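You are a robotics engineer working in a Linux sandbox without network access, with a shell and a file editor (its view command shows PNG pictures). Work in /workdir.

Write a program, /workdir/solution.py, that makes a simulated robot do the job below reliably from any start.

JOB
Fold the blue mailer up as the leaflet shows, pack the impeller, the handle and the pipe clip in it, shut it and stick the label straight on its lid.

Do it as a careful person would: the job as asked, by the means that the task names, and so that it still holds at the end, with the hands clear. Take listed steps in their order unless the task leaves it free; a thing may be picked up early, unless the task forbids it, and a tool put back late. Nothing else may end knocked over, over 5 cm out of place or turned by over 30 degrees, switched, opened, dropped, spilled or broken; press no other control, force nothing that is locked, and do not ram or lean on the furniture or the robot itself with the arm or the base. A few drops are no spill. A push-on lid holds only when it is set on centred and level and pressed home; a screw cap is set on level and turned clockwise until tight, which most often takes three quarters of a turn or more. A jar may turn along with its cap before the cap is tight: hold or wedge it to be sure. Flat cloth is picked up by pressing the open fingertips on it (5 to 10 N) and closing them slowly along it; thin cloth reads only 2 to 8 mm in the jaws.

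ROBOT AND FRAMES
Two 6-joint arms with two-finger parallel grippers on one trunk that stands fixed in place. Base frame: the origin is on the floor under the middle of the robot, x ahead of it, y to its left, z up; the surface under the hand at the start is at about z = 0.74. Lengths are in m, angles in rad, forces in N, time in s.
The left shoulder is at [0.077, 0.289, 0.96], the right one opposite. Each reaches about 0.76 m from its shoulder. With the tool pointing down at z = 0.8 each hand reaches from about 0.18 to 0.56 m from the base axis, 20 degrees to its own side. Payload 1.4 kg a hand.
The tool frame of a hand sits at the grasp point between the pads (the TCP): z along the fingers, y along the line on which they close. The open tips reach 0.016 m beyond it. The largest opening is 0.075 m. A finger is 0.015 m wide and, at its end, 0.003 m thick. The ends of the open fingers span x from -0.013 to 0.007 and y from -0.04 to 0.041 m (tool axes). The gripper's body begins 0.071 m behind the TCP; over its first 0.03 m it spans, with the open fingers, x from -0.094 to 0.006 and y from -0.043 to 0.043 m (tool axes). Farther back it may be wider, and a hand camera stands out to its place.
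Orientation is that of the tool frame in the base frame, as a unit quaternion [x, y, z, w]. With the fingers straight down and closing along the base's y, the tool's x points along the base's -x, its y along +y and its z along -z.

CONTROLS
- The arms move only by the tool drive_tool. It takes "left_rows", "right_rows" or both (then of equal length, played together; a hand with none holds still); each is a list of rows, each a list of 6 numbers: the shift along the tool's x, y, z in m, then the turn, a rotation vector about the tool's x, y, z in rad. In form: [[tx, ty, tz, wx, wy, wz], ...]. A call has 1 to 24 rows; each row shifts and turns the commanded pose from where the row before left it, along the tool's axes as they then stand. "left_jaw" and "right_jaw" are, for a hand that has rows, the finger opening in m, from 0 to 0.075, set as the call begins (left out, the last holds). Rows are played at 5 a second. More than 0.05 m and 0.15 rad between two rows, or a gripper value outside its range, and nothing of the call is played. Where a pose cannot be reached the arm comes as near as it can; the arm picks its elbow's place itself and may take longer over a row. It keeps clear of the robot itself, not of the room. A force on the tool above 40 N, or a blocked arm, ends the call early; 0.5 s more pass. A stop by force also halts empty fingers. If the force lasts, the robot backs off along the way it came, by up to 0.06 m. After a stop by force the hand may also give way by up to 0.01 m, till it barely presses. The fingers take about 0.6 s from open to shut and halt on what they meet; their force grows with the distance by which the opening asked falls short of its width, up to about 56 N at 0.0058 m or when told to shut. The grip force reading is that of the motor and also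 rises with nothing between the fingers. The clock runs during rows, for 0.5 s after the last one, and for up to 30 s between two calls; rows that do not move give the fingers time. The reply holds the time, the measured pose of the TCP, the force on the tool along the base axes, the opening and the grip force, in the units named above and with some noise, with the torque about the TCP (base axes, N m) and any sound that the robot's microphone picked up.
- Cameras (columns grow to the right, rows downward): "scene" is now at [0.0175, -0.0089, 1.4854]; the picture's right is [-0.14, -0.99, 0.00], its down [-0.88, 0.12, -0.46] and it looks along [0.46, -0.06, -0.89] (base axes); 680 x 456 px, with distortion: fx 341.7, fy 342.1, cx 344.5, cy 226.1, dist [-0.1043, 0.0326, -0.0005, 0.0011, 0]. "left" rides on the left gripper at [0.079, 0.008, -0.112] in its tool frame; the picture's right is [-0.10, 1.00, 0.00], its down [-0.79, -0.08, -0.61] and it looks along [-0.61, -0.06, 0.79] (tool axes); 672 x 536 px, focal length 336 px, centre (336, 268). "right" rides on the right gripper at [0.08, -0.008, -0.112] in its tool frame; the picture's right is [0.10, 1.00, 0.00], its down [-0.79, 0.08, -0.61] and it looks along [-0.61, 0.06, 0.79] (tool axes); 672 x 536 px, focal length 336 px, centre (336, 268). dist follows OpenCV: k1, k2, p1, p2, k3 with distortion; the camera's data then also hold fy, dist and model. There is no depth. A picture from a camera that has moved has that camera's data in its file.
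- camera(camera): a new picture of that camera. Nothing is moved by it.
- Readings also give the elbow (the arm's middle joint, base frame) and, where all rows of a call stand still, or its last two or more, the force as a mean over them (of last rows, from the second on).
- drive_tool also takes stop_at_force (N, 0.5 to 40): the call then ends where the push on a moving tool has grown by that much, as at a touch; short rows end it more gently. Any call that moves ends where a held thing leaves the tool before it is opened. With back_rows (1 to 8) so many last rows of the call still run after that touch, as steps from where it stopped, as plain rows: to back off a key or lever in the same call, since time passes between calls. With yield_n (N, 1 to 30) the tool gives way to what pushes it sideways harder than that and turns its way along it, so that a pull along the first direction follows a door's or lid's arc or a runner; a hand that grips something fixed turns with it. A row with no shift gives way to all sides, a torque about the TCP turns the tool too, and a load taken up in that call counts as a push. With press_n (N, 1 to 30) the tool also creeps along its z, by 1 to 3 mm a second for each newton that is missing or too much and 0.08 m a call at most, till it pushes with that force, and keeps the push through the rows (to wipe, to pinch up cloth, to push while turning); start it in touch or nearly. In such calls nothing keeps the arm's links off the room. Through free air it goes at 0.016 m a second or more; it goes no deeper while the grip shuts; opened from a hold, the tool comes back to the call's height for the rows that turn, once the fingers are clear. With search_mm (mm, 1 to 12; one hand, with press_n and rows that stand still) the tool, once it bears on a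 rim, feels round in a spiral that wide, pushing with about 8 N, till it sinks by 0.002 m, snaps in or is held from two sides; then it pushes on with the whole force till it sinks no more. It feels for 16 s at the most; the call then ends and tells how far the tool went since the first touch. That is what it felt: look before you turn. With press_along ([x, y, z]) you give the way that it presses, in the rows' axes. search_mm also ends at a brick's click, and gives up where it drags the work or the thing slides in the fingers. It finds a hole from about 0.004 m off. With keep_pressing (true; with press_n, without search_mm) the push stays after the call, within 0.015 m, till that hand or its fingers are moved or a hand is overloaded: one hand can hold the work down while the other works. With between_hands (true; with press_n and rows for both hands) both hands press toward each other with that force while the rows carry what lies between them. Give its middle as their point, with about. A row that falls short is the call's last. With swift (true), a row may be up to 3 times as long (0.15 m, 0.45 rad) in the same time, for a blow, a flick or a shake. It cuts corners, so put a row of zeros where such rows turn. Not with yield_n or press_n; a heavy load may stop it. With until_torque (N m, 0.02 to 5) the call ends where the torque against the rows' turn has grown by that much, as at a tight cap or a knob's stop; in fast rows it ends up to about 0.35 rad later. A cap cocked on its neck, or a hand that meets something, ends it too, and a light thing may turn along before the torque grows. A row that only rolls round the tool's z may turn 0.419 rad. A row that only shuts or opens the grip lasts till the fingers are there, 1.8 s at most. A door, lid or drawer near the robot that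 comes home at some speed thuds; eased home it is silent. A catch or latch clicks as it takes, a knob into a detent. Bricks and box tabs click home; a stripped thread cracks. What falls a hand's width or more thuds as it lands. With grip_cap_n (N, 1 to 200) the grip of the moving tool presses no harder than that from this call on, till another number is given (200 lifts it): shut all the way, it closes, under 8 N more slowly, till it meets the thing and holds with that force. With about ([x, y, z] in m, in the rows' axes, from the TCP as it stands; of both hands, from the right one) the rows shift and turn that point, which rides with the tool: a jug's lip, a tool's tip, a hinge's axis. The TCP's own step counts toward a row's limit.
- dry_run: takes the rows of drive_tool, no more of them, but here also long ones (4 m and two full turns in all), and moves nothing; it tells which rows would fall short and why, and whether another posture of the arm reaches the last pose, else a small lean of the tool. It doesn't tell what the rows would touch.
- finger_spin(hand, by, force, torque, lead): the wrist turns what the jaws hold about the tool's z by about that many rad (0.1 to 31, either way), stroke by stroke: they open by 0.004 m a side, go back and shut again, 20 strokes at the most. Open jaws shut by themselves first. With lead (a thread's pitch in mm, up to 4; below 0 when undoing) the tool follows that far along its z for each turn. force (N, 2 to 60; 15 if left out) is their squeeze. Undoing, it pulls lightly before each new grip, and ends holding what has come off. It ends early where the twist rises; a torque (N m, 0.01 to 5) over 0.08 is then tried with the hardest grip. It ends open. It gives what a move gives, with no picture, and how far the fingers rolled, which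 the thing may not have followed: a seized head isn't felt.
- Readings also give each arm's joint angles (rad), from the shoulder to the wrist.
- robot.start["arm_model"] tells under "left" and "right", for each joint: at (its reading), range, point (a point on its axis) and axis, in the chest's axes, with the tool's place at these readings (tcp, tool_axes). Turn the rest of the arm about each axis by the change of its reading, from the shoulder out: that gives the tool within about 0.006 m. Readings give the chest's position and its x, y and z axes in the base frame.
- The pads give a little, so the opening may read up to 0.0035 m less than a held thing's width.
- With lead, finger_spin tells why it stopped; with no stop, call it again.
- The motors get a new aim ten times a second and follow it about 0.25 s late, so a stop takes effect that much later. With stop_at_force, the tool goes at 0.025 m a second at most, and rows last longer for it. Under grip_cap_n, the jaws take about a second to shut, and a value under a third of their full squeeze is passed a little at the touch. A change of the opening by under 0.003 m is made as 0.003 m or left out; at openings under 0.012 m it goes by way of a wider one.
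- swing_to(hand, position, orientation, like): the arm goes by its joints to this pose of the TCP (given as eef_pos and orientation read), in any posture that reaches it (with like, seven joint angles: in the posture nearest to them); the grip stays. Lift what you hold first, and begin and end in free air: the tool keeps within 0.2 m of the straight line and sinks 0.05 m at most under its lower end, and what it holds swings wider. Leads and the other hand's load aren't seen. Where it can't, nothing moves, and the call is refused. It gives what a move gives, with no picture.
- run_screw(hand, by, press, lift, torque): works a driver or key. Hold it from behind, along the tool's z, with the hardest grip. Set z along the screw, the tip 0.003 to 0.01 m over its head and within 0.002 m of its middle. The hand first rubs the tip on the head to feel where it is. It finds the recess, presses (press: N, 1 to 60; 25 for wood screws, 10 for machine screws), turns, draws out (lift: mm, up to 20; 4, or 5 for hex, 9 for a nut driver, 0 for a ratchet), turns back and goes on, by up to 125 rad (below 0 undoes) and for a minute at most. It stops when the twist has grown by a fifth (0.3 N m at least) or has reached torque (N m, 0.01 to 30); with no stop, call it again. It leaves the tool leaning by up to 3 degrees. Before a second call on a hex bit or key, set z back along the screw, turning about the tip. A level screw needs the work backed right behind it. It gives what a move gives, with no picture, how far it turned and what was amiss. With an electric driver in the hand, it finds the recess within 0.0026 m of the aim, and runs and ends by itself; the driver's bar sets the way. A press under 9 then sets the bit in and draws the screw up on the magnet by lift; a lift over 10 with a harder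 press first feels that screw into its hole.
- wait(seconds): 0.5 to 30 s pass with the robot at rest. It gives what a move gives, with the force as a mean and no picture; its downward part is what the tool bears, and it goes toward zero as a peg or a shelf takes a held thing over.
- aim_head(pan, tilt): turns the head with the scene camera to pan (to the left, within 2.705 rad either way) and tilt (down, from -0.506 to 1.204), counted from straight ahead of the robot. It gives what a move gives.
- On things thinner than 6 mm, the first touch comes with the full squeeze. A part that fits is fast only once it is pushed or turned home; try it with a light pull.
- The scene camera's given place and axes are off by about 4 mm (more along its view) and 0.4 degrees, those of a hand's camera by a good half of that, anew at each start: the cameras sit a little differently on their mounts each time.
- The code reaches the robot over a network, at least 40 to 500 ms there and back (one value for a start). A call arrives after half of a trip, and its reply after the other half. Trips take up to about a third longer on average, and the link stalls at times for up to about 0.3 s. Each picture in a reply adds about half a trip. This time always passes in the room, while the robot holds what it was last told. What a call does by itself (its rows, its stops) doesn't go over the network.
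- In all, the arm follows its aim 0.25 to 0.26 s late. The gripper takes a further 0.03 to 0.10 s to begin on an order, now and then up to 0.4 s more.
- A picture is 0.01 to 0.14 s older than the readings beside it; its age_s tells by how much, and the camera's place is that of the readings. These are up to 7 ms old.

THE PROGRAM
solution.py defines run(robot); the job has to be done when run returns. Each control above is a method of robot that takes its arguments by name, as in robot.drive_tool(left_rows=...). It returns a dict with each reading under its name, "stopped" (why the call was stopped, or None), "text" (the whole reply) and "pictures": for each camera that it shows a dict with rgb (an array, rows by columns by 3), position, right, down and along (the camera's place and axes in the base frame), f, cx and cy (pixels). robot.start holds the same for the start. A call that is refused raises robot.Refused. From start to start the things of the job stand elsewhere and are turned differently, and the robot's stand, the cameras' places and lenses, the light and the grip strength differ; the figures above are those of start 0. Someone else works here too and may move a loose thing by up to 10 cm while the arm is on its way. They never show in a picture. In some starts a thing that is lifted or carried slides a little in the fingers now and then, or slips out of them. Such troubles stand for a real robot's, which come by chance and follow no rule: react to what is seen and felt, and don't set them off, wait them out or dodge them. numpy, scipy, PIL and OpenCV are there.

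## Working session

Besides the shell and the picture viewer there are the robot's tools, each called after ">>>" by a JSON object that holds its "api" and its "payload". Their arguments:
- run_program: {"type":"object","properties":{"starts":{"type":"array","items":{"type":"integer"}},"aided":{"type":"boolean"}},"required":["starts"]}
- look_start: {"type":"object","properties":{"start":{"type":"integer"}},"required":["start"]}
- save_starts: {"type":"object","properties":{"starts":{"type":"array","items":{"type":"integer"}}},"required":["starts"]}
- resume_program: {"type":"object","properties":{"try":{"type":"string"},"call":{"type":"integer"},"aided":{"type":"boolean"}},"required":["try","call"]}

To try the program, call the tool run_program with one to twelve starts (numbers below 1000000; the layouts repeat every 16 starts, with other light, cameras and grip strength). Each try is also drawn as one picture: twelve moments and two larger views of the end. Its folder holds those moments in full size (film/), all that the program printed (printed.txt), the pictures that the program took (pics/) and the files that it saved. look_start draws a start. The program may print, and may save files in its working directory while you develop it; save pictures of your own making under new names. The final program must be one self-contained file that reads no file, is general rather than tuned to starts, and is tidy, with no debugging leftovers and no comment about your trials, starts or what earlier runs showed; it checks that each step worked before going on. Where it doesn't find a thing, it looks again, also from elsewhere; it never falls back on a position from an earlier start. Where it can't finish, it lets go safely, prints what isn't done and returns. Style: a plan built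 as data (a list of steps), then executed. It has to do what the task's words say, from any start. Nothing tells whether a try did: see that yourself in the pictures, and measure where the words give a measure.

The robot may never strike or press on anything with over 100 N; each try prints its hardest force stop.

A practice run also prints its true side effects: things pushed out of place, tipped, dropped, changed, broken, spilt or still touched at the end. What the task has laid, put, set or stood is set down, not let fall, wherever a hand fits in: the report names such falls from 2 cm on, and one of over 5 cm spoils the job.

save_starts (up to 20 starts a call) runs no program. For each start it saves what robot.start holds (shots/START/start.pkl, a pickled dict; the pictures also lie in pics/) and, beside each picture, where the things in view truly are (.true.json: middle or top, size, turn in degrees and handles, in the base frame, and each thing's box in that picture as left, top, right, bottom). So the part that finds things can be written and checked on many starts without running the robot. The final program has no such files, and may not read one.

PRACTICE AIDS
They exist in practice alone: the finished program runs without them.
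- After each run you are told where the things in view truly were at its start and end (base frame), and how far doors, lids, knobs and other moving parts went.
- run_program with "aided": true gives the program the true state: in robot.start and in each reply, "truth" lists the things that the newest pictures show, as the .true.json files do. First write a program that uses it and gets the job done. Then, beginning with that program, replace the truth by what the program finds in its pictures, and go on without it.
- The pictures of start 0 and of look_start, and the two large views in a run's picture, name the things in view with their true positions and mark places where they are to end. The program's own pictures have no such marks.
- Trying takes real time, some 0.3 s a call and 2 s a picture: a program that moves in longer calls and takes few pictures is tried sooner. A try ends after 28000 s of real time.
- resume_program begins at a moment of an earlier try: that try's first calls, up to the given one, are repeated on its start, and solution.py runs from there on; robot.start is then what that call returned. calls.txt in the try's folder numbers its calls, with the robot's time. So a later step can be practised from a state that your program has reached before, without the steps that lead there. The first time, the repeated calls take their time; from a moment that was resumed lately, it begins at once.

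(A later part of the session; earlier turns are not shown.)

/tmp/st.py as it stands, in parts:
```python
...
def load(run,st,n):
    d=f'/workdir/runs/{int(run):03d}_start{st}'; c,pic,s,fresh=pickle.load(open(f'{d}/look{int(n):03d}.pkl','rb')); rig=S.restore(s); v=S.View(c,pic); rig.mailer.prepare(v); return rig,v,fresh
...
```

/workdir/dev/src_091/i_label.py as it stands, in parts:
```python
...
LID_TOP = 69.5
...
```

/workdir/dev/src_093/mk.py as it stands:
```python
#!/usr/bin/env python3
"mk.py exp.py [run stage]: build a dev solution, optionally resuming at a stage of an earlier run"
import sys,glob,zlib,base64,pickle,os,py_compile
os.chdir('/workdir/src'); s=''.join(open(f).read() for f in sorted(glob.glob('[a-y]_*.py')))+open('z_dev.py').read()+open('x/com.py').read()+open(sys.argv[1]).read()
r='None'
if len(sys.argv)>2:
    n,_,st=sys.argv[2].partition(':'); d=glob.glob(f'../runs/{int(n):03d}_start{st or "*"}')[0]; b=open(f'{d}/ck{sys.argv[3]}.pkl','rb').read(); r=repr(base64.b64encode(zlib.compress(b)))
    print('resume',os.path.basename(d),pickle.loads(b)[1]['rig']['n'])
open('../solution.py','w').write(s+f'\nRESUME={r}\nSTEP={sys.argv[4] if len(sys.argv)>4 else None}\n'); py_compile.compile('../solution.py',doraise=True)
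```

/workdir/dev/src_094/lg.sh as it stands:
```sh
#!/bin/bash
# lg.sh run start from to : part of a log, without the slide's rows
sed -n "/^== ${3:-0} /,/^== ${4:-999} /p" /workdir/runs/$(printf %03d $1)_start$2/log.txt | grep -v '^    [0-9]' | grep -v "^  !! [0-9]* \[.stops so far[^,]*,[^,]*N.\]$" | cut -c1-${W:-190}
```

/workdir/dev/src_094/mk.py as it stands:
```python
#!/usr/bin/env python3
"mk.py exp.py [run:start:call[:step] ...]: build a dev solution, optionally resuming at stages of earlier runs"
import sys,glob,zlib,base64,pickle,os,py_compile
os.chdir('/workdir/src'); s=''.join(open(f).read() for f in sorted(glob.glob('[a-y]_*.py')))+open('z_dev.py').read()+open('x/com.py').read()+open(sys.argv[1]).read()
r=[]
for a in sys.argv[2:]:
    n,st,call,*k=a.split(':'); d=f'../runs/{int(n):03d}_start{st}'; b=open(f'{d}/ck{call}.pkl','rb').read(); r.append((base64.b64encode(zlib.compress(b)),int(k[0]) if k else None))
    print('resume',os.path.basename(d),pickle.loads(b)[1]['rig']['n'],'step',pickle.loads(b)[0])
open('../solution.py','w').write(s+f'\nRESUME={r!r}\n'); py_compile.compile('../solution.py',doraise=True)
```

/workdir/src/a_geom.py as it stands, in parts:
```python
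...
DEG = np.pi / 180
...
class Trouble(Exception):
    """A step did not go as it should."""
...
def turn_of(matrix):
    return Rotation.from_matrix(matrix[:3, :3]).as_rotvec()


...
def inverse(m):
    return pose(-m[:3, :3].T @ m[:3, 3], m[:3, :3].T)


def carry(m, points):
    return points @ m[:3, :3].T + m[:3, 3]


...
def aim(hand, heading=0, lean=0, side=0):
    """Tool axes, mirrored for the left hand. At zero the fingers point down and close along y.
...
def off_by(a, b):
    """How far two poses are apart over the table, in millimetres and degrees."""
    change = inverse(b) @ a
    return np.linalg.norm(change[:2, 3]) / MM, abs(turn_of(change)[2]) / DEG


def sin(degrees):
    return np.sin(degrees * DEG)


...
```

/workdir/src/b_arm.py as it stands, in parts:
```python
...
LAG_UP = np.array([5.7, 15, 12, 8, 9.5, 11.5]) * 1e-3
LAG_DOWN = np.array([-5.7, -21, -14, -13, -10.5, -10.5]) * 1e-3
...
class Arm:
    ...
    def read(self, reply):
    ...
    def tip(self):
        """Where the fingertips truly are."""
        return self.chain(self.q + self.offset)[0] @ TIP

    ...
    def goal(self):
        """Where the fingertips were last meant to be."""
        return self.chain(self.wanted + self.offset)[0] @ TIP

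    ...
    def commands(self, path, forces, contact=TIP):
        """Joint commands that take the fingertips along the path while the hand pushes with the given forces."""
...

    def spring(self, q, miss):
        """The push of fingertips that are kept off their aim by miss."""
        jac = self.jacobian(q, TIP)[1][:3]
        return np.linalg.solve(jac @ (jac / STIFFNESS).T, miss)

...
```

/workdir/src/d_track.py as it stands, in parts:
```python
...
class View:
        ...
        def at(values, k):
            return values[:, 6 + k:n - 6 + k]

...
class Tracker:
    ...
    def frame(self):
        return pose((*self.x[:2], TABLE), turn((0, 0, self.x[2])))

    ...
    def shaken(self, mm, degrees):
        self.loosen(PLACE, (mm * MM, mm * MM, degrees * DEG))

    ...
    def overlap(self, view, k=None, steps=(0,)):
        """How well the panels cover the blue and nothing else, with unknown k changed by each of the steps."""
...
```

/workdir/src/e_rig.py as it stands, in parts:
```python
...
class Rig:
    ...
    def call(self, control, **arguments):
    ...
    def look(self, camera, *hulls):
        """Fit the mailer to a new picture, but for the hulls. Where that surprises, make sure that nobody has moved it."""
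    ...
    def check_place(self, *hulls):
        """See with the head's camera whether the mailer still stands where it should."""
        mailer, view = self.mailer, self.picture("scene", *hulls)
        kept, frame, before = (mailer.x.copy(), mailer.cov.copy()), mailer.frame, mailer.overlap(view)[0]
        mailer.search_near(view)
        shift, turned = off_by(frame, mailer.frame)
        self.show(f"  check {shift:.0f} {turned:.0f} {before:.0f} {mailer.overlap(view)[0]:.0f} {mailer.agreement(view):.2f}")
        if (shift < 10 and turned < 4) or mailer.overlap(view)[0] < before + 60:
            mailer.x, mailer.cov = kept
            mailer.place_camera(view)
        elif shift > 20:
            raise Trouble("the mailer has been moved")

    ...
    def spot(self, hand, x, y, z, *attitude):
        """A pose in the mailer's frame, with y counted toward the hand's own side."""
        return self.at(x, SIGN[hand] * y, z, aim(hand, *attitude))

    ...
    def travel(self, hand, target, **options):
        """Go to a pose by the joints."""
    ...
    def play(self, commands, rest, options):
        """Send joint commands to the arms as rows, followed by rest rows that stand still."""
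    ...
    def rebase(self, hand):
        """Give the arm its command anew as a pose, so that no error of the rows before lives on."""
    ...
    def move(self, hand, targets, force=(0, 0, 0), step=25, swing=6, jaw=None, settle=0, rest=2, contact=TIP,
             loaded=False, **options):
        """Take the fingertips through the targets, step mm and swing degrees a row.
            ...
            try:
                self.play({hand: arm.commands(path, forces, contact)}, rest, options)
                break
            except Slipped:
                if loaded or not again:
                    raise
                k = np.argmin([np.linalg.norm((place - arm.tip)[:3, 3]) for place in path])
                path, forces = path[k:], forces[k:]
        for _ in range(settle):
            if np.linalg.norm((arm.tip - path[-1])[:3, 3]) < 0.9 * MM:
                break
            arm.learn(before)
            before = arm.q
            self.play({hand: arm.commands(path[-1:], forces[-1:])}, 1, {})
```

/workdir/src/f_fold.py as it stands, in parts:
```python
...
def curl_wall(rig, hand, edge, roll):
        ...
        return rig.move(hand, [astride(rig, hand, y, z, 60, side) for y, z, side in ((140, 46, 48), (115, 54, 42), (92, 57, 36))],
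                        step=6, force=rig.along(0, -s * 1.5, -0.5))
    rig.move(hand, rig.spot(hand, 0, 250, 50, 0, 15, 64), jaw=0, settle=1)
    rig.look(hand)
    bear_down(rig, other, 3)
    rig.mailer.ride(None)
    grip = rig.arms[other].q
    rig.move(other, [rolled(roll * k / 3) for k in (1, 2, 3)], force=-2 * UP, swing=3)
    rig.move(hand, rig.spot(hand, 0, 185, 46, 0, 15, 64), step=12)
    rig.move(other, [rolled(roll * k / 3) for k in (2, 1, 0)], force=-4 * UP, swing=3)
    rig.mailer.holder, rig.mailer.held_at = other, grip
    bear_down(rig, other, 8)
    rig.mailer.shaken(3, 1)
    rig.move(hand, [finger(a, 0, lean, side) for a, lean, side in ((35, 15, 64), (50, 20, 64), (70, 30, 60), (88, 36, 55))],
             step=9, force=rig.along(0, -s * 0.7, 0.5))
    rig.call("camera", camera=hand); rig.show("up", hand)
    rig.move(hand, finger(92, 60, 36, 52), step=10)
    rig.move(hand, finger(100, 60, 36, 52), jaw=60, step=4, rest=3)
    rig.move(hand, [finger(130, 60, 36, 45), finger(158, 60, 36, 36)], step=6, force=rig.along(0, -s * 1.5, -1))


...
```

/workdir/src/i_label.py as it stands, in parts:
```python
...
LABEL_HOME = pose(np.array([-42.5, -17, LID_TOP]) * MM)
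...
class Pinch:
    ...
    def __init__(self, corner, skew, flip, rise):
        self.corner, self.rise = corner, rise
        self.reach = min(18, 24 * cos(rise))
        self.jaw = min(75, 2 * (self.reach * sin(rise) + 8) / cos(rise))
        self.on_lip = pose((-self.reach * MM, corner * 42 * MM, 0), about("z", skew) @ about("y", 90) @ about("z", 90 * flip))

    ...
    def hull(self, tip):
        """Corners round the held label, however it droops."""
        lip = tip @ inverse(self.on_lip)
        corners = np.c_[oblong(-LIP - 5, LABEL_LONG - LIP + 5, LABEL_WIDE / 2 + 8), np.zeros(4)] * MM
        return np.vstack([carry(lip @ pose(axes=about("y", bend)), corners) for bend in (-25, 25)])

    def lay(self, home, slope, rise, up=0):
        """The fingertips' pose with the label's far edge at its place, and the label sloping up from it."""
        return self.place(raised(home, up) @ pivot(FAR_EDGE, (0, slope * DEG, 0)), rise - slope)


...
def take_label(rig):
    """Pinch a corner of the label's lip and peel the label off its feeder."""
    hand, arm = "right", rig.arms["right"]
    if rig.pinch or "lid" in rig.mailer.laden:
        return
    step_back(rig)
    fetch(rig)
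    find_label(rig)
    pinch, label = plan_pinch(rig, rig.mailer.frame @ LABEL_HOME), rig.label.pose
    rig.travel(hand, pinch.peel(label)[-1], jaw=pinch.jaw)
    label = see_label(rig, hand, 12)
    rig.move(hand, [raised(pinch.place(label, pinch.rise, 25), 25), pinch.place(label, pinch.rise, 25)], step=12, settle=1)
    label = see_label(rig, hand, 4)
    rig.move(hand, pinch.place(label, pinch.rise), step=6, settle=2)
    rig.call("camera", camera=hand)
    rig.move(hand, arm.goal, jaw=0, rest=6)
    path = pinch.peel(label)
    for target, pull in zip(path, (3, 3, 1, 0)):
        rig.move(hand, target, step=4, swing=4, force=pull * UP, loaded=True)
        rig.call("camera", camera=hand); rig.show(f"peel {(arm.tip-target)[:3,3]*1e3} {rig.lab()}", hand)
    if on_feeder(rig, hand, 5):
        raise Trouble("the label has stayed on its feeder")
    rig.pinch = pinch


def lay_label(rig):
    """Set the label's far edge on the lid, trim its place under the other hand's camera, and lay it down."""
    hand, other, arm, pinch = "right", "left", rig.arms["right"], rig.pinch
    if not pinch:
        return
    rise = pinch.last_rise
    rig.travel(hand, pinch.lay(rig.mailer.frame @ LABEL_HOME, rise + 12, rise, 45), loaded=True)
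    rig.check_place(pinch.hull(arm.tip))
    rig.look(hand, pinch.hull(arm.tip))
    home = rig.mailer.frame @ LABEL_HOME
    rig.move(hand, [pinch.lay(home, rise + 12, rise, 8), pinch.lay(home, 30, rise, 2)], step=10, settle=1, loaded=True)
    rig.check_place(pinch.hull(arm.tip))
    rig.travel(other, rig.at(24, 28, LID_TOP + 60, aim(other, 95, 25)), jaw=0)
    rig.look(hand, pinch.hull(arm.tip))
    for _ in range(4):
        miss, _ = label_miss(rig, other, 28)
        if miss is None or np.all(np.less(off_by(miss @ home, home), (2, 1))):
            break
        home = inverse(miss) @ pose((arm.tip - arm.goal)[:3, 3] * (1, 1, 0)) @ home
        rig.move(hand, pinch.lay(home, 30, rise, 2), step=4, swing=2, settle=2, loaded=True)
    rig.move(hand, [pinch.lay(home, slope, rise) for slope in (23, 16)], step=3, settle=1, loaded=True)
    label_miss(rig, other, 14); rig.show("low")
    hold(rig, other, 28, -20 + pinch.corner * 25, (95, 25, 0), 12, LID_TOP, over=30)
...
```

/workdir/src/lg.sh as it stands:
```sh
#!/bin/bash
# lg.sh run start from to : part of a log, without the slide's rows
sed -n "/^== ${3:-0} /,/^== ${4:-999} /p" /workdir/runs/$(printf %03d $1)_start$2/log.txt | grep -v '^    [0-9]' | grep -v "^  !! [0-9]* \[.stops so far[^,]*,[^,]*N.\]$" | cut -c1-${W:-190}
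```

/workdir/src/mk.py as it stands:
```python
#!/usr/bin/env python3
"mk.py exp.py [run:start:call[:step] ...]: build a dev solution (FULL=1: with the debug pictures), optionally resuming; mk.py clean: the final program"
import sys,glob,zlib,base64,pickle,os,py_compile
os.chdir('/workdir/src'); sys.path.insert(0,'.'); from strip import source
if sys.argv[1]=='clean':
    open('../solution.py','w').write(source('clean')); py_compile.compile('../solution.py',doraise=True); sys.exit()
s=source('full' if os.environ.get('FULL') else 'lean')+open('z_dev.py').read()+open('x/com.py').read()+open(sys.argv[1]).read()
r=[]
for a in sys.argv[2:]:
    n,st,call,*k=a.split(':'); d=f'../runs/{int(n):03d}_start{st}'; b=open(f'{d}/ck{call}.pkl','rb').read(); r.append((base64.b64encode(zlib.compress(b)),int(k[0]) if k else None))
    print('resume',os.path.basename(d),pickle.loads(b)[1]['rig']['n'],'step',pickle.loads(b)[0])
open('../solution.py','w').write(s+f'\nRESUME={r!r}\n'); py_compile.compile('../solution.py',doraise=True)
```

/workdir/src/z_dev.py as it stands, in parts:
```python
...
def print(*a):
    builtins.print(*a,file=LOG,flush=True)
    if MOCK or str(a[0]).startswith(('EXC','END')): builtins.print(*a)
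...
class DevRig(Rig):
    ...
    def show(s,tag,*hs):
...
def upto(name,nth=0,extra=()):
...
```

```bash
cd /workdir/src; W=220 ./lg.sh 103 143 27 33; sed -n '578,593p' ../runs/103_start143/calls.txt | cut -c1-260; grep -c "r-res" ../runs/103_start143/log.txt; grep "res \[" ../runs/103_start143/log.txt | cut -c1-140 | tail -22
```

```text
== 27 wipe_wall right @573 t=1218
wipe 57 48 [ 0.5 -0.  -2.2] #574 r:[ -5.2 -61.2  71.2] F[-2 -7  3] j48.4/0 box(408,188,-3) e(5,17,3) ri=11 ro=90 rt=74
wipe 56 38 [ 1.1 -0.  -4.2] #575 r:[ -5.1 -62.5  64. ] F[-3 -7  4] j38.4/1 rt=94
wipe 50 34 [ 3.6 -0.  -8.4] #576 r:[ -4.1 -62.5  57.6] F[-4 -8  7] j34.0/3 ri=23 rt=99
wipe 50 34 [ 4.6 -0.  -9.8] #577 r:[ -1.8 -62.9  52.9] F[-6 -8  7] j34.0/2 ri=30
wipe 40 32 [ 6.3 -0.  -7.9] #578 r:[  4.5 -63.5  36.8] F[-4 -9  5] j31.2/3 rbe=93 ri=51
  !! 579 ['stopped in row 3 (right hand): the held thing left the tool; the commanded pose is now the measured one']
wipe 28 30 [ 7.1 -0.  -8. ] #581 r:[ 13.8 -66.6  28.1] F[-2 -1  4] j30.4/2 box(410,190,-2) e(4,16,2) rbe=90 ri=57
wipe 20 30 [ 9.2 -0.  -7.6] #582 r:[ 19.5 -66.8  19.4] F[-3 -1  6] j30.4/2 ri=60
wipe 19 30 [11.1  0.  -7.6] #583 r:[ 19.8 -66.7  19. ] F[-3 -2  4] j30.4/3 
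== 28 lock_wall right @583 t=1234
close #584 r:[ 16.6 -74.3  20.8] F[-1 -4 -4] j8.8/36 box(410,191,-2) e(4,16,3) ri=108 rt=72
press 20 #585 r:[ 18.  -80.5  18.1] F[-1 -2 19] j8.8/35 
  !! 586 ['heard: click, click']
eased 13 #586 r:[ 17.3 -79.1  15.1] F[-1 -2 19] j12.8/0 ri=87 rt=92
== 29 let_wall_go right @587 t=1243
== 30 park right @590 t=1250 r-res [ -2.7 -23.8  47.4 -65.9  -9.5 -10.2]
== 31 hold_wall left @592 t=1255 r-res [-27.5 -34.9  49.  -35.5 -37.  -30.6]
== 32 carry_box left 0.425 0.06 @592 t=1255 r-res [-27.5 -34.9  49.  -35.5 -37.  -30.6]
carried #595 l:[13.  77.8 27.6] F[ 1  0 10] j8.8/36 box(415,43,-2) e(7,9,2) back=89 front=89
== 33 let_wall_go left @595 t=1261 r-res [-26.6 -34.3  51.5 -36.6 -35.2 -27.8]
578 1226.5 s drive_tool
579 1227.8 s drive_tool
580 1229.1 s drive_tool
581 1231.0 s drive_tool
582 1232.6 s drive_tool
583 1233.9 s drive_tool
584 1236.6 s drive_tool
585 1238.9 s drive_tool
586 1241.0 s drive_tool
587 1242.6 s drive_tool
588 1244.1 s drive_tool
589 1246.0 s drive_tool
590 1249.7 s drive_tool
591 1250.9 s drive_tool
592 1255.1 s drive_tool
593 1259.4 s drive_tool
22
== 8 raise_back left @315 t=645 r-res [ -6.5  18.5 -16.7 -43.2 -15.    1.4]
== 30 park right @590 t=1250 r-res [ -2.7 -23.8  47.4 -65.9  -9.5 -10.2]
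== 31 hold_wall left @592 t=1255 r-res [-27.5 -34.9  49.  -35.5 -37.  -30.6]
== 32 carry_box left 0.425 0.06 @592 t=1255 r-res [-27.5 -34.9  49.  -35.5 -37.  -30.6]
== 33 let_wall_go left @595 t=1261 r-res [-26.6 -34.3  51.5 -36.6 -35.2 -27.8]
== 34 step_back @598 t=1269 r-res [-26.4 -33.3  53.3 -37.8 -35.4 -27.7]
== 35 pack impeller @602 t=1274 r-res [-14.5 -34.4  55.4 -40.4  -8.7  -9. ]
== 36 pack handle @627 t=1320 r-res [-18.  -30.5  62.6 -42.1 -11.  -10.9]
== 37 pack pipe clip @653 t=1372 r-res [-19.7 -29.9  65.9 -43.4 -12.3 -10.8]
== 38 fetch @683 t=1429 r-res [-20.  -28.8  67.4 -44.  -14.1 -10.9]
== 39 grip_wall left @683 t=1429 r-res [-20.  -28.8  67.4 -44.  -14.1 -10.9]
== 40 fold_tuck right @692 t=1441 r-res [-19.9 -29.   68.  -45.2 -14.1 -10.9]
== 42 let_wall_go left @745 t=1566 r-res [  4.9 -41.8  56.8 -39.9  18.4 -15.6]
== 43 grip_wall right @748 t=1574 r-res [  5.1 -40.6  56.8 -41.4  18.3 -11.5]
== 44 fold_wing left @758 t=1591 r-res [  5.   36.1  18.3 -51.8  21.1  -5.5]
== 47 let_wall_go right @782 t=1647 r-res [ -2.   46.4   6.1 -59.9 -15.1 -13.8]
== 49 shut_lid left @796 t=1670 r-res [  9.1  41.8 -26.1 -53.2 -23.5  11.2]
== 50 unpin_box right @832 t=1734 r-res [  8.4  34.1 -19.6 -49.3 -12.6   9.3]
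== 51 take_label @836 t=1743 r-res [-19.1 -30.6  53.8 -37.2  -8.2 -24.2]
== 51 take_label @868 t=1809 r-res [-22.3 -31.   66.3 -38.4 -29.7  -4.8]
== 51 take_label @900 t=1875 r-res [-18.8 -38.5  66.4 -38.6 -30.4   4.3]
== 51 take_label @932 t=1941 r-res [-13.  -30.8  67.2 -40.8 -28.    5.2]
```

```bash
cd /workdir/src; cat > /tmp/res.py <<'EOF'
import sys,glob,pickle,re,numpy as np
sys.path.insert(0,'/workdir'); import solution as S
np.set_printoptions(precision=0,suppress=True,linewidth=200)
rows=[]
for d in sorted(glob.glob('/workdir/runs/10[03]_start*')):
    stops=[int(m) for m in re.findall(r"!! (\d+) \[.stopped",open(d+'/log.txt').read())]
    o=[]
    for f in sorted(glob.glob(d+'/ck*.pkl'),key=lambda f:int(re.findall(r'\d+',f)[-1])):
        k,st=pickle.load(open(f,'rb')); n=st['rig']['n']
        if k in (5,35,39,53):
            for h,a in st['arms'].items():
                if k==39 and h=='left': continue
                r=(a['sent']-a['q']-a['load']); ex=np.maximum(r-S.LAG_UP,S.LAG_DOWN-r).max()*1e3
                o.append(f"{k}{h[0]}{'*' if any(s<n for s in stops) else ''}:{ex:.0f}")
    print(d[-12:],*o)
EOF
python3 /tmp/res.py
```

```text
100_start124 5l:10 5r:-3
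100_start125 5l:-1 5r:-2 35l*:9 35r*:6 39r*:3 53l*:11 53r*:13 53l*:16 53r*:8
100_start126 5l:7 5r:-4 35l*:1 35r*:1 39r*:-4 53l*:8 53r*:11
100_start127 5l:11 5r:-4 35l*:10 35r*:7 39r*:4 53l*:7 53r*:4
100_start128 5l:5 5r:-2 35l*:9 35r*:5 39r*:-0 53l*:7 53r*:22
100_start129 5l:8 5r:-4
100_start130 5l:4 5r:-4 35l*:4 35r*:5 39r*:-2 53l*:4 53r*:9
100_start131 5l:2 5r:-4 35l*:7 35r*:9
100_start132 5l:8 5r:4
100_start133 5l:5 5r:-6
100_start134 5l:21 5r:-4 35l*:18 35r*:4 39r*:7 53l*:9 53r*:5
100_start135 5l:4 5r:-4
103_start136 5l:5 5r:-2 35l*:8 35r*:9 39r*:4 53l*:12 53r*:2
103_start137 5l:2 5r:-0 35l*:6 35r*:3 35l*:5 35r*:3 39r*:-5 53l*:3 53r*:15
103_start138 5l:7 5r:2 35l*:12 35r*:5 39r*:-5 53l*:10 53r*:5
103_start139 5l:2 5r:-5 35l*:6 35r*:5 39r*:0
103_start140 5l:7 5r:-3
103_start141 5l:5 5r:-4 35l*:7 35r*:10 39r*:6 53l*:9 53r*:17
103_start142 5l:1 5r:1 35l*:1 35r*:5 39r*:2 53l*:5 53r*:7
103_start143 5l:5 5r:1 35l*:4 35r*:43 39r*:55
103_start144 5l:7 5r:-2 35l*:1 35r*:3 39r*:-1 53l*:11 53r*:14
103_start145 5l:1 5r:-4 35l*:3 35r*:-2 39r*:-1 53l*:13 53r*:4
103_start146 5l:8 5r:-4 35l*:3 35r*:6 39r*:-1
103_start147 5l:2 5r:-4 35l*:11 35r*:9 39r*:4 53l*:12 53r*:9
```

```bash
cd /workdir/src; python3 - <<'EOF'
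import sys; sys.path.insert(0,'/tmp'); from ed import sub
sub('b_arm.py','''    def spring(self''','''    def has_strayed(self):
        """Whether the joints rest farther from their command than friction explains."""
        lag = self.sent - self.load - self.q
        return np.maximum(lag - LAG_UP, LAG_DOWN - lag).max() > 0.022

    def spring(self''')
sub('e_rig.py','''        for _ in range(settle):
''','''        if settle and not np.any(force) and arm.has_strayed():
            self.show(f"  strayed {hand} {(arm.sent-arm.load-arm.q)*1e3} {(arm.tip-path[-1])[:3,3]*1e3}")
            self.rebase(hand)
            before = arm.q
            self.play({hand: arm.commands(path[-1:], forces[-1:])}, 1, {})
        for _ in range(settle):
''')
sub('e_rig.py','mailer.overlap(view)[0] < before + 60','mailer.overlap(view)[0] < max(before, 20) + 60')
sub('i_label.py','''    rig.call("camera", camera=hand)
    rig.move(hand, arm.goal, jaw=0, rest=6)
''','''    rig.call("camera", camera=hand); rig.show(f"at {carry(inverse(label),arm.tip[:3,3])*1e3} meant {carry(inverse(label),arm.goal[:3,3])*1e3}")
    rig.move(hand, arm.goal, jaw=0, rest=6)
    rig.call("camera", camera=hand); rig.show(f"shut {carry(inverse(label),arm.tip[:3,3])*1e3} {rig.lab()}", hand)
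''')
EOF
cat > x/l4.py <<'EOF'
DEV=upto('lay_label')
TRIES=1
EOF
FULL=1 ./mk.py x/l4.py 103:147:769
```

```text
resume 103_start147 769 step 51
```

>>> {"api": "resume_program", "payload": {"try": "103_start147", "call": 769, "aided": true}}

```text
start 147: the program ran to its end; ended at 1828 s after 31 calls; force stops 0; side effects: none; picture: runs/104_start147/film.png
truly, at the start (base frame, m): blue mailer middle [0.396, -0.176, 0.741], turned -97.0 degrees; impeller middle [0.326, 0.134, 0.748], turned 138.0 degrees; blue mailer inside top [0.399, -0.176, 0.743], turned -97.0 degrees; handle middle [0.576, 0.087, 0.748], turned 37.0 degrees; pipe clip middle [0.463, 0.238, 0.748], turned 154.0 degrees; label middle [0.588, -0.528, 0.815], turned -54.0 degrees; blue mailer front wall middle [0.306, -0.164, 0.741], turned to 0.0 degrees (shut 90.0, open 0.0); blue mailer right front ear middle [0.293, -0.274, 0.741], turned to -0.0 degrees (shut 90.0, open 0.0); blue mailer right outer wall middle [0.38, -0.297, 0.741], turned to -0.0 degrees (shut 90.0, open 0.0); blue mailer right wall top middle [0.375, -0.334, 0.741], turned to 0.0 degrees (shut 90.0, open 0.0); blue mailer back wall middle [0.485, -0.187, 0.741], turned to -0.0 degrees (shut 90.0, open 0.0); blue mailer right inner wall middle [0.371, -0.371, 0.741], turned to 0.0 degrees (shut 90.0, open 0.0); blue mailer right back ear middle [0.47, -0.296, 0.741], turned to 0.0 degrees (shut 90.0, open 0.0); blue mailer left front ear middle [0.321, -0.055, 0.741], turned to -0.0 degrees (shut 90.0, open 0.0); blue mailer left outer wall middle [0.411, -0.054, 0.741], turned to -0.0 degrees (shut 90.0, open 0.0); blue mailer left back ear middle [0.498, -0.078, 0.741], turned to 0.0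 degrees (shut 90.0, open 0.0)
truly, at the end (base frame, m): impeller middle [0.393, -0.004, 0.751], turned 55.0 degrees; blue mailer inside top [0.394, 0.026, 0.743], turned -64.0 degrees; handle middle [0.417, 0.044, 0.751], turned -65.0 degrees; pipe clip middle [0.367, 0.051, 0.751], turned 117.0 degrees; label middle [0.588, -0.528, 0.815], turned -54.0 degrees; blue mailer left wall top middle [0.354, 0.101, 0.81], turned to 88.2 degrees (shut 90.0, open 0.0); blue mailer left back ear middle [0.381, 0.114, 0.774], turned to 89.5 degrees (shut 90.0, open 0.0); blue mailer left outer wall middle [0.352, 0.104, 0.776], turned to 89.6 degrees (shut 90.0, open 0.0); blue mailer left lid wing middle [0.359, 0.094, 0.782], turned to 90.7 degrees (shut 90.0, open 0.0); label feeder middle [0.618, -0.506, 0.777], turned -54.0 degrees; blue mailer left inner wall middle [0.355, 0.098, 0.776], turned to 91.2 degrees (shut 90.0, open 0.0)
truly, parts that move: blue mailer front wall turns from 90 (shut) to 0 (open) degrees: 0 at the start, 0 to 97.1 on the way, 89.3 at the end; blue mailer right front ear turns from 90 (shut) to 0 (open) degrees: -0 at the start, -0 to 147 on the way, 89.5 at the end; blue mailer right outer wall turns from 90 (shut) to 0 (open) degrees: -0 at the start, -0 to 90.4 on the way, 89.6 at the end; blue mailer right wall top turns from 90 (shut) to 0 (open) degrees: 0 at the start, -0.1 to 99.5 on the way, 90.3 at the end; blue mailer back wall turns from 90 (shut) to 0 (open) degrees: -0 at the start, -0 to 143.2 on the way, 91.1 at the end; blue mailer right inner wall turns from 90 (shut) to 0 (open) degrees: 0 at the start, 0 to 106.8 on the way, 89.1 at the end; blue mailer right back ear turns from 90 (shut) to 0 (open) degrees: 0 at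 the start, -14.6 to 158.1 on the way, 90 at the end; blue mailer left front ear turns from 90 (shut) to 0 (open) degrees: -0 at the start, -0 to 145.3 on the way, 89.5 at the end
EXC 51 @795 the label has stayed on its feeder ['take_label']
END 51 800
```

```bash
cd /workdir/src; cat ../runs/104_start147/log.txt | cut -c1-200; ls ../runs/104_start147/pics | grep png; cat /tmp/pc.py
```

```text
== 51 take_label @769 t=1776
back #772 
pinch 5.3 corner -1 rise 30 30 z [ 9.7 -2.6  0. ] x [ 2.6  9.7 -0. ] #773 
  label 0.99 [-6.  -7.6  4.8] [-0.4 -0.4 -0.6] #775 
  label 0.93 [-1.3 -1.7 -0.1] [-0.1  0.   0.6] #778 
  strayed right [ 17.9  21.1  -9.2 -41.5  20.3  11.7] [-0.4 -4.6  9. ] #779 
at [ 11.6 -45.7  15.7] meant [ 14.7 -42.    9. ] #784 
shut [ 17.5 -40.3   1.1] L[ -65. -582.   75.] yaw10 t0 z[0.814, 0.816] f[0.618, -0.506, 0.777] #786 r:[ -87.9 -635.4   81.2] F[-1  0  3] j0.0/43 
peel [ 9.3  4.2 17.8] L[ -65. -582.   75.] yaw10 t0 z[0.814, 0.816] f[0.618, -0.506, 0.777] #788 r:[ -80.9 -634.   112.5] F[ 2 -5 -3] j0.0/43 
peel [10.5  2.1 20.7] L[ -65. -582.   75.] yaw10 t0 z[0.814, 0.816] f[0.618, -0.506, 0.777] #790 r:[ -82.  -630.3  133.3] F[ 1 -5 -2] j0.0/43 
peel [4.1 0.6 7.1] L[ -65. -582.   75.] yaw10 t0 z[0.814, 0.816] f[0.618, -0.506, 0.777] #792 r:[ -89.8 -622.   143.1] F[ 1  1 -2] j0.0/42 
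peel [ 1.7  2.  -1.4] L[ -65. -582.   75.] yaw10 t0 z[0.814, 0.816] f[0.618, -0.506, 0.777] #794 r:[ -92.2 -616.3  167.6] F[-2  7  0] j0.0/43 
  label 0.95 [ 0.5  1.9 -0. ] [ 0.3  0.2 -0.5] #795 
EXC 51 @795 the label has stayed on its feeder ['take_label']
Trouble in laying the label on the lid: the label has stayed on its feeder.
Not done: laying the label on the lid.
END 51 800
839_scene.png
840_scene.png
842_right.png
845_right.png
851_right.png
853_right.png
855_right.png
857_right.png
859_right.png
861_right.png
862_right.png
"pc.py run:start cols scale calls...: montage of the pictures taken at these camera calls"
import sys,glob,re,cv2,numpy as np
r,st=sys.argv[1].split(':'); d=f'/workdir/runs/{int(r):03d}_start{st}'; cols=int(sys.argv[2]); sc=float(sys.argv[3])
calls=[int(l.split()[0]) for l in open(d+'/calls.txt') if l.strip().endswith('camera')]
pics=sorted((f for f in glob.glob(d+'/pics/*.png') if not f.split('/')[-1].startswith('000')),key=lambda f:int(f.split('/')[-1].split('_')[0]))
calls=calls[-len(pics):]; ims=[]
for n in sys.argv[4:]:
    k=int(np.argmin([abs(c-int(n)) for c in calls])); im=cv2.resize(cv2.imread(pics[k]),None,fx=sc,fy=sc,interpolation=cv2.INTER_AREA if sc<1 else cv2.INTER_CUBIC)
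    if 'scene' not in pics[k]: im=im[::-1,::-1].copy()
    cv2.putText(im,f'{calls[k]}',(3,14),0,0.5,(0,255,255),1); ims.append(im)
H=max(i.shape[0] for i in ims);W=max(i.shape[1] for i in ims)
g=np.zeros((H*((len(ims)+cols-1)//cols),W*cols,3),np.uint8)
for k,i in enumerate(ims): g[k//cols*H:k//cols*H+i.shape[0],k%cols*W:k%cols*W+i.shape[1]]=i
cv2.imwrite('/tmp/m.png',g)
```

```bash
cd /workdir/runs/104_start147/pics; python3 -c "
import cv2,numpy as np
ims=[cv2.imread(f'{n}_right.png') for n in (845,851,853,855)]
cv2.imwrite('/tmp/m.png',np.vstack([np.hstack(ims[:2]),np.hstack(ims[2:])]))"
```

```text
(no output)
```

View /tmp/m.png

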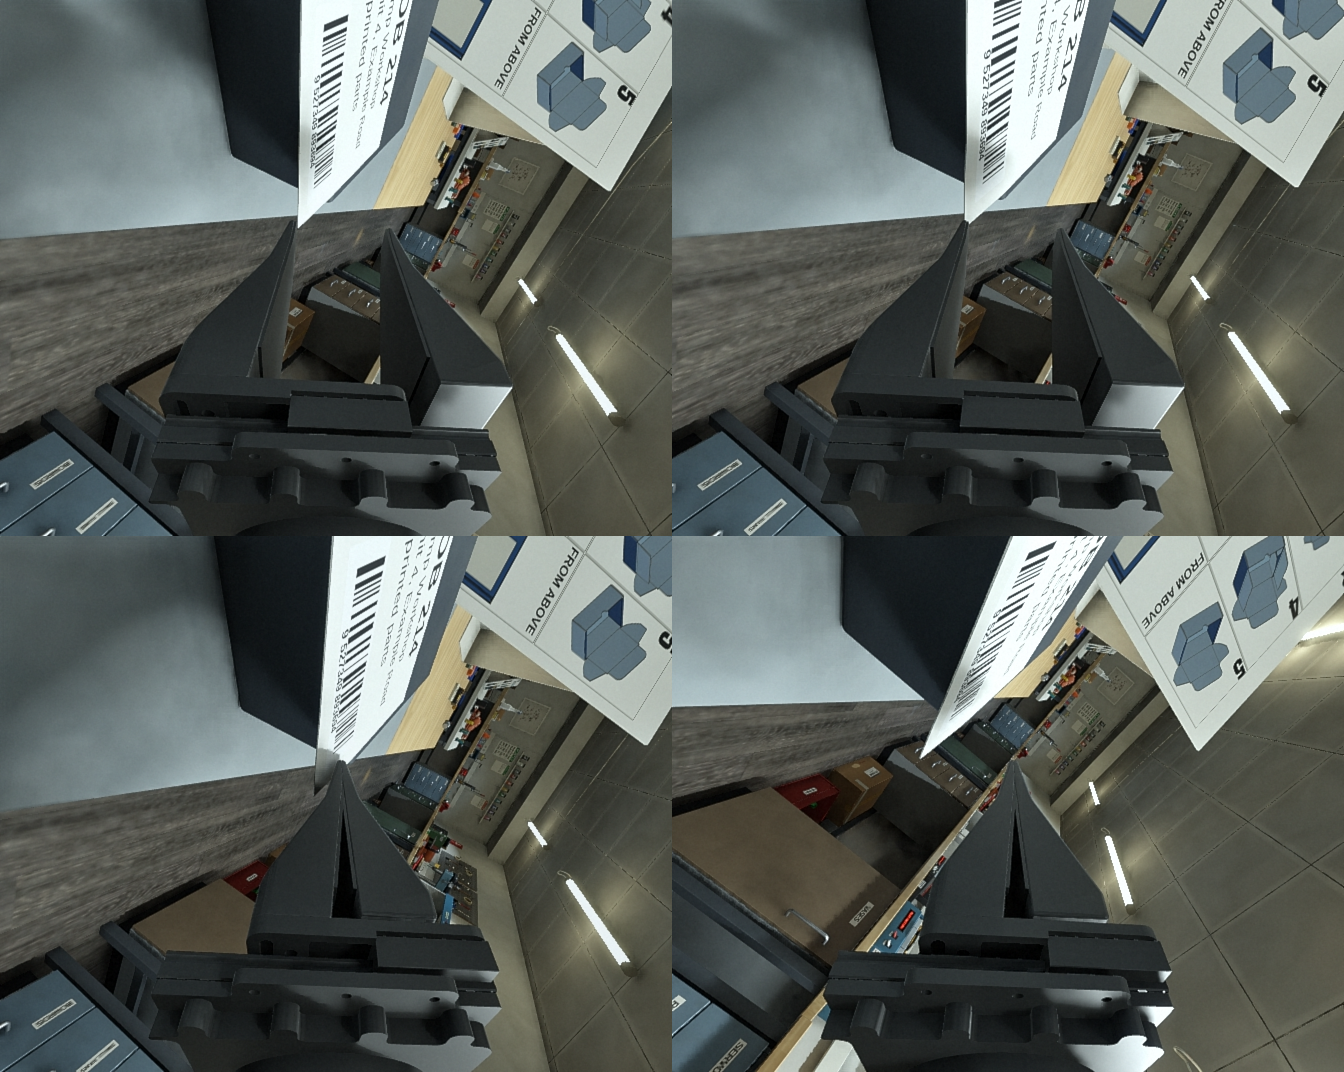

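```bash
cd /workdir/src; python3 - <<'EOF'
import sys; sys.path.insert(0,'/tmp'); from ed import sub
sub('i_label.py','sin(rise) + 8) / cos','sin(rise) + 15) / cos')
sub('i_label.py','''    rig.check_place(pinch.hull(arm.tip))
    rig.look(hand, pinch.hull(arm.tip))
    home = rig.mailer.frame @ LABEL_HOME
    rig.move(hand, [pinch.lay(home, rise + 12, rise, 8), pinch.lay(home, 30, rise, 2)], step=10, settle=1, loaded=True)
    rig.check_place(pinch.hull(arm.tip))
    rig.travel(other, rig.at(24, 28, LID_TOP + 60, aim(other, 95, 25)), jaw=0)
    rig.look(hand, pinch.hull(arm.tip))
''','''    rig.travel(other, rig.at(24, 85, LID_TOP + 150, aim(other, 95, 25)), jaw=0)
    watch()
    home = rig.mailer.frame @ LABEL_HOME
    rig.move(hand, [pinch.lay(home, rise + 12, rise, 8), pinch.lay(home, 30, rise, 2)], step=10, settle=1, loaded=True)
    watch()
    rig.move(other, rig.at(24, 28, LID_TOP + 60, aim(other, 95, 25)))
''')
sub('i_label.py','''    if not pinch:
        return
    rise = pinch.last_rise
''','''
    def watch():
        before = rig.mailer.frame
        for camera in (other, hand):
            rig.look(camera, pinch.hull(arm.tip))
        rig.show(f"  watch {off_by(before, rig.mailer.frame)} {rig.odd}")
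        if np.any(np.greater(off_by(before, rig.mailer.frame), (15, 6))):
            raise Trouble("the mailer has been moved")

    if not pinch:
        return
    rise = pinch.last_rise
''')
EOF
W=210 ./lg.sh 103 140 15 21 | head -90
```

```text
== 15 fold_ear left back @309 t=624
  arc 148 now 149 b-1 shift[-4.5 -1.4 -1.1] #323 l:[35.9 57.4 26.2] F[-3  1  3] j0.0/40 back=69 lbe=137
  measure back likely 72 -> 69.0+-0.6 true 69.4 #329 lbe=81
  measure left back ear likely 86 -> 81.4+-0.5 true 81.4 #330 
== 16 fold_ear left front @330 t=667
  arc 148 now 151 b-1 shift[ 0.4 -0.   0.9] #343 l:[-36.9  56.9  37.7] F[-1  1  1] j0.0/40 box(420,64,-3) e(6,9,1) lfe=149
  measure left front ear likely 87 -> 90.2+-0.9 true 88.7 #348 lfe=89
== 17 right_back left @348 t=707
  arc 103 now 102 b2 shift[-0.3  2.9 -4.2] #357 l:[ 29.4  58.1 203.6] F[ 0 -1 -2] j0.0/40 box(420,64,-3,t1) e(6,9,1) back=92 front=86 lid=10
  measure back likely 86 -> 83.5+-1.0 true 83.1 #360 box(420,64,-3) e(7,8,1) back=83 lid=1
== 18 curl_wall left 137 18 @360 t=734
up #369 l:[ -3.7  94.9 120.5] F[ 3  1 -2] j0.0/41 box(424,73,-3,t6) e(5,13,3) back=76 front=84 lo=6
== 19 wipe_wall left @372 t=759
wipe 57 48 [ 8.3 -0.1  3. ] #373 l:[-17.9  57.6  62.6] F[ 0  1 -3] j48.1/0 box(425,73,-2,t5) e(4,12,2) lfe=96
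wipe 56 38 [11.4 -0.1  6.2] #374 l:[-9.1 57.7 55.3] F[-2  1  1] j38.1/0 
wipe 50 34 [12.7 -0.1  8.3] #375 l:[-2.3 55.9 47.1] F[-4  2  0] j34.1/0 lfe=99
wipe 40 32 [13.3 -0.1 10.2] #376 l:[ 6.6 59.9 36.7] F[-1  1  3] j31.1/1 lfe=94
wipe 28 30 [12.6 -0.1 11. ] #377 l:[18.  63.  26.7] F[0 0 3] j31.1/1 lfe=92
wipe 20 30 [12.2 -0.1 10.3] #378 l:[23.6 63.  21.1] F[0 0 2] j31.1/0 lbe=78 lfe=89
wipe 19 30 [11.5 -0.1  9.6] #379 l:[24.1 65.  20.2] F[-1  0  1] j31.1/0 
== 20 lock_wall left @379 t=770 l-res [-10.2   9.2   1.2 -26.6  58.2 -17.8]
close #380 l:[22.9 71.4 17.5] F[2 4 0] j0.0/11 box(421,70,-2,t3) e(6,10,2) lfe=95 lo=3
press 20 #381 l:[20.4 76.3  7.2] F[ 0  2 22] j0.0/10 box(419,69,-3,t2) e(7,9,1) front=87 lfe=93
eased 13 #382 l:[20.9 71.2  7.5] F[ 0  0 21] j12.9/0 lbe=76
eased 0 #383 l:[21.3 76.9  7.5] F[-1  2 21] j0.0/50 box(419,69,-4,t2) e(7,9,2) 
eased 13 #384 l:[21.6 71.8  7.8] F[ 0  0 21] j12.9/0 box(419,69,-4,t1) e(7,9,2) 
eased 0 #385 l:[20.5 75.8  6.8] F[ 0  1 22] j0.4/4 lfe=95
eased 13 #386 l:[22.3 71.8  8. ] F[-1  0 21] j13.3/0 lfe=92
close #388 l:[40.8 54.5 40.1] F[ 0  0 -1] j0.0/26 box(420,70,-3,t1) e(6,9,2) front=86 lbe=73 lfe=89
press 23 #389 l:[19.2 61.1  1.8] F[ 0  0 12] j0.0/25 lfe=65
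eased 13 #390 l:[19.8 58.   2. ] F[ 1 -1 12] j12.9/0 box(420,71,-2,t1) e(6,9,1) lfe=58 lo=1
eased 0 #391 l:[19.3 62.1  1.7] F[-1  1 12] j0.3/3 box(420,71,-3,t1) e(6,8,2) lfe=62
eased 13 #392 l:[19.2 59.1  1.8] F[ 0  0 11] j13.2/0 box(420,71,-2,t1) e(6,9,1) lfe=57
eased 0 #393 l:[19.6 63.8  1.6] F[ 0  0 12] j0.0/43 lfe=64
eased 13 #394 l:[19.4 59.7  1.6] F[ 0  0 12] j12.9/0 lfe=56
close #396 l:[50.2 30.5 65.1] F[-1  1 -2] j0.0/36 lfe=72
press 26 #397 l:[-3.8 53.1  5.7] F[1 0 7] j0.0/36 
eased 13 #398 l:[-5.8 50.8  4. ] F[1 0 5] j12.9/0 lfe=45
eased 0 #399 l:[-5.8 54.9  3.3] F[1 0 5] j0.7/0 lfe=54
eased 13 #400 l:[-5.8 51.8  4. ] F[ 1 -1  5] j12.6/0 box(420,73,-2) e(6,8,1) lfe=43
eased 0 #401 l:[-5.9 56.6  3.4] F[ 1 -1  6] j0.0/1 lfe=54
eased 13 #402 l:[-6.1 53.1  3.8] F[ 1 -1  5] j12.9/0 lfe=39
close #404 l:[58.8  6.8 88.4] F[ 0  1 -2] j0.0/35 box(420,74,-2) e(6,7,1) lfe=64
press 29 #405 l:[-6.9 39.3  2.7] F[-1  0  7] j0.0/35 
eased 13 #406 l:[-7.5 35.3  3.4] F[0 0 7] j12.9/0 
eased 0 #407 l:[-7.  41.1  2.5] F[2 0 8] j0.0/43 
eased 13 #408 l:[-7.1 37.6  3.3] F[1 0 6] j12.9/0 
eased 0 #409 l:[-7.2 43.1  2.5] F[1 0 7] j0.0/43 
eased 13 #410 l:[-7.2 39.6  3. ] F[-1  0  8] j12.9/0 
left #413 l:[  0.2 164.  126.2] F[ 0 -2 -2] j74.9/0 lbe=69
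EXC 20 @413 the tabs of the left wall didn't click ['lock_wall']
Trouble in folding the left side wall: the tabs of the left wall didn't click.
stock front63/? back73/? lid2/? tuck3/1.1 lo6/0.1 lt-10/0.1 li-0/-0.1 lfe90/63.6 lbe81/68.6 lw9/10.4 ro6/? rt-0/? ri-1/? rfe1/? rbe-3/? rw-2/? #431 box(436,72,0) e(1,10,1) 
== 10 step_back @431 t=900
back #434 
== 11 move_on @434 t=903
== 12 raise_front right @434 t=903
== 13 hold_front right @434 t=903
held #444 r:[-56.  -21.9  46.9] F[-3 -2 13] j2.5/56 box(437,74,0) e(5,9,1) front=82
== 14 right_back left @444 t=919
  arc 103 now 102 b4 shift[-1.1  0.8 -6.8] #452 l:[ 29.7  58.5 206.3] F[ 2  0 -1] j0.0/40 box(437,75,0,t1) e(5,8,1) back=93 lid=10
  measure back likely 86 -> 81.2+-1.0 true 83.1 #455 box(437,75,0) e(5,8,1) back=83 lid=1
== 15 fold_ear left back @455 t=944
== 16 fold_ear left front @455 t=944
== 17 right_back left @455 t=944
  arc 103 now 102 b3 shift[-4.4 -0.5 -8.6] #463 l:[ 28.9  59.1 204.4] F[ 3  0 -2] j0.0/40 box(437,75,0,t2) e(5,8,1) back=93 front=84 lid=10
  measure back likely 86 -> 81.7+-1.0 true 83.1 #466 box(437,75,0) e(6,8,1) back=83 front=82 lid=1
== 18 curl_wall left 137 18 @466 t=966
up #475 l:[ -2.6  93.4 123.6] F[ 3  1 -1] j0.0/40 box(436,74,0) e(3,11,1) lfe=65 lo=5 lt=28
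== 19 wipe_wall left @478 t=990
wipe 57 48 [ 4.8  0.1 -0.8] #479 l:[-12.1  55.7  68.9] F[ 0  0 -2] j48.0/0 
wipe 56 38 [9.2 0.2 2.8] #480 l:[-11.5  55.3  54.6] F[-3  1  1] j38.0/0 lfe=64
wipe 50 34 [10.7  0.3  4.9] #481 l:[-2.6 54.6 47.1] F[-2  3  1] j33.9/0 
wipe 40 32 [12.3  0.3  7.3] #482 l:[ 4.9 58.  36.1] F[-1  0  2] j30.9/0 
wipe 28 30 [11.4  0.3  8.4] #483 l:[18.2 60.6 26.1] F[-1  0  2] j30.9/0 
wipe 20 30 [9.7 0.2 6.9] #484 l:[25.9 61.1 22.5] F[0 0 3] j30.9/0 lfe=61
wipe 19 30 [7.3 0.2 4.9] #485 l:[27.  62.8 22.4] F[ 0 -1  3] j30.9/0 
== 20 lock_wall left @485 t=1001 l-res [-15.8  14.5   2.3  -9.5  49.5   0.3]
close #486 l:[36.2 50.3 40.9] F[ 0  0 -3] j0.3/0 lfe=64
press 20 #487 l:[ 1.7 64.3  5.6] F[2 0 5] j0.3/0 lfe=26
eased 13 #488 l:[ 1.6 62.4  5.8] F[1 0 5] j13.3/0 lfe=21
eased 0 #489 l:[ 1.4 66.1  5.5] F[1 0 6] j0.0/30 lfe=26
eased 13 #490 l:[ 0.9 63.1  5.6] F[1 0 5] j13.0/0 lfe=20
eased 0 #491 l:[ 0.9 65.6  5.6] F[0 0 5] j0.0/43 lfe=26
eased 13 #492 l:[ 0.5 63.3  5.6] F[0 0 6] j13.0/0 lfe=20
close #494 l:[40.7 30.2 66.4] F[ 1  0 -2] j0.0/24 box(436,75,0) e(3,11,1) lfe=43
press 23 #495 l:[-10.3  55.2  10.9] F[2 1 4] j0.0/24 lfe=33
eased 13 #496 l:[-10.   53.5  10.8] F[1 1 4] j12.8/0 lfe=20
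eased 0 #497 l:[-10.4  53.   10.5] F[2 1 5] j0.0/0 lfe=36
eased 13 #498 l:[-10.2  51.8  10.6] F[2 0 5] j12.8/0 lfe=23
```

```bash
cd /workdir/runs; for d in 103_start*; do echo "$d $(sed -n '/^== 13 /,/^== 14 /p' $d/log.txt | grep -m1 held | cut -c1-110)"; echo "      $(sed -n '/^== 18 /,/^== 19 /p' $d/log.txt | grep '^up' | cut -c1-150 | head -4)"; done; cd ../src; python3 - <<'EOF'
import sys; sys.path.insert(0,'/tmp'); from ed import sub
sub('f_fold.py','''    rig.move(hand, rig.spot(hand, 0, 185, 46, 0, 15, 64), step=12)
''','''    rig.call("camera", camera=hand); rig.call("camera", camera=other); rig.show(f"rolled {turn_of(rig.arms[other].tip@inverse(held))@frame[:3,:3]/DEG}", hand, other)
    rig.move(hand, rig.spot(hand, 0, 185, 46, 0, 15, 64), step=12)
    rig.call("camera", camera=hand); rig.show("under", hand)
''')
sub('f_fold.py','''    rig.mailer.shaken(3, 1)
    rig.move(hand, [finger''','''    rig.mailer.shaken(3, 1)
    rig.call("camera", camera=hand); rig.show("level", hand, other)
    rig.move(hand, [finger''')
EOF
cat > x/c1.py <<'EOF'
DEV=upto('wipe_wall')
TRIES=1
EOF
FULL=1 ./mk.py x/c1.py 103:140:360
```

```text
103_start136 held #325 r:[-54.7 -26.2  41.6] F[-2 -2 10] j2.3/59 box(432,94,2) e(-3,-4,-1) front=84
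      up #431 l:[ -2.3  97.1 120.2] F[ 4  2 -1] j0.0/42 box(429,87,1) e(0,-1,-0) back=85 lbe=88 lfe=88 li=6 lo=79 lt=6
103_start137 held #244 r:[-57.7 -25.1  40. ] F[-2 -2 11] j2.3/51 box(410,94,-2) e(6,-1,0) back=61 front=84
      up #317 l:[ -3.   97.1 117.8] F[ 3  3 -2] j0.0/37 box(411,89,-3) e(5,2,1) front=84 li=5 lo=81 lt=6
103_start138 held #292 r:[-56.7 -22.1  41.2] F[-2 -2  9] j2.3/60 box(435,70,-2) e(-2,5,0) back=66 front=84
      up #365 l:[ -3.5  95.6 116.9] F[ 3  2 -1] j0.0/44 box(434,65,-3) e(-6,11,1) back=83 lbe=88 lfe=88 li=5 lo=83 lt=6
103_start139 held #279 r:[-58.6 -27.7  38.2] F[-3 -2  8] j2.2/54 box(429,76,0) e(-2,-3,-1) front=84
      up #352 l:[ -4.4  95.6 118.6] F[ 2  2 -2] j0.0/39 box(429,67,-1) e(-2,1,0) lbe=88 li=5 lo=83 lt=6
103_start140 held #297 r:[-56.4 -26.5  34. ] F[-2 -1  9] j2.2/56 box(418,66,-2) e(7,7,1) back=67 front=84
      up #369 l:[ -3.7  94.9 120.5] F[ 3  1 -2] j0.0/41 box(424,73,-3,t6) e(5,13,3) back=76 front=84 lo=6
up #475 l:[ -2.6  93.4 123.6] F[ 3  1 -1] j0.0/40 box(436,74,0) e(3,11,1) lfe=65 lo=5 lt=28
up #582 l:[ -4.4  92.6 121.4] F[ 3  1 -2] j0.0/43 box(441,78,3) e(4,11,2) 
up #711 l:[ -4.2  93.5 122.9] F[ 3  2 -1] j0.0/40 box(421,66,-1) e(5,12,1) 
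103_start141 held #315 r:[-57.6 -27.3  38.9] F[-3 -2  9] j2.1/58 box(435,75,-1) e(-3,1,0) front=84
      up #388 l:[ -4.7  96.8 120.6] F[ 3  2 -2] j0.0/42 box(437,70,-2) e(-5,5,1) lbe=88 lfe=88 li=6 lo=81 lt=6
103_start142 held #276 r:[-57.1 -26.5  38.9] F[-3 -2 11] j2.3/50 box(420,95,3) e(11,-4,-1) front=84
      up #370 l:[ -1.1  97.7 121.2] F[ 2  2 -2] j0.0/36 box(416,88,3) e(17,-5,-2) back=83 lbe=87 lfe=88 li=6 lo=79 lt=7
103_start143 held #424 r:[-59.8 -30.5  36. ] F[-3 -2 11] j2.0/58 box(423,73,-3) e(2,7,1) back=74 front=84
      up #498 l:[ -2.2  95.6 120.7] F[ 3  2 -1] j0.0/41 box(425,67,-5) e(4,8,2) back=85 lbe=88 lfe=88 li=6 lo=83 lt=6
103_start144 held #288 r:[-56.6 -24.9  40.2] F[-3 -2 10] j2.5/56 box(439,85,0) e(-2,-1,-1) front=84
      up #363 l:[ -3.2  97.5 119.8] F[ 4  2 -2] j0.0/41 box(438,79,-1) e(-2,2,1) back=84 lbe=88 lfe=88 li=6 lo=79 lt=6
103_start145 held #281 r:[-59.3 -26.4  38.7] F[-3 -1 10] j2.3/53 box(415,72,0) e(14,-1,0) back=65 front=84
      up #383 l:[ -2.9  96.  119.2] F[ 4  1 -1] j0.0/38 box(415,66,-1) e(16,-1,-0) lbe=88 li=6 lo=82 lt=6
103_start146 held #301 r:[-53.8 -29.2  37.8] F[-3 -4 10] j2.2/57 box(418,76,-1) e(7,1,-0) back=67 front=85
      up #374 l:[ -2.6  93.7 122. ] F[ 3  2 -1] j0.0/41 box(418,72,-2) e(6,3,1) back=81 lbe=88 lfe=88 li=6 lo=82 lt=6
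103_start147 held #311 r:[-56.3 -28.3  38.7] F[-2 -4  9] j2.2/56 box(436,82,0) e(-11,-1,-0) back=64 front=84
      up #421 l:[ -1.7  95.2 119.9] F[ 4  2 -2] j0.0/40 box(432,77,0) e(-11,3,-0) lbe=88 lfe=89 li=5 lo=84 lt=6
resume 103_start140 360 step 18
```

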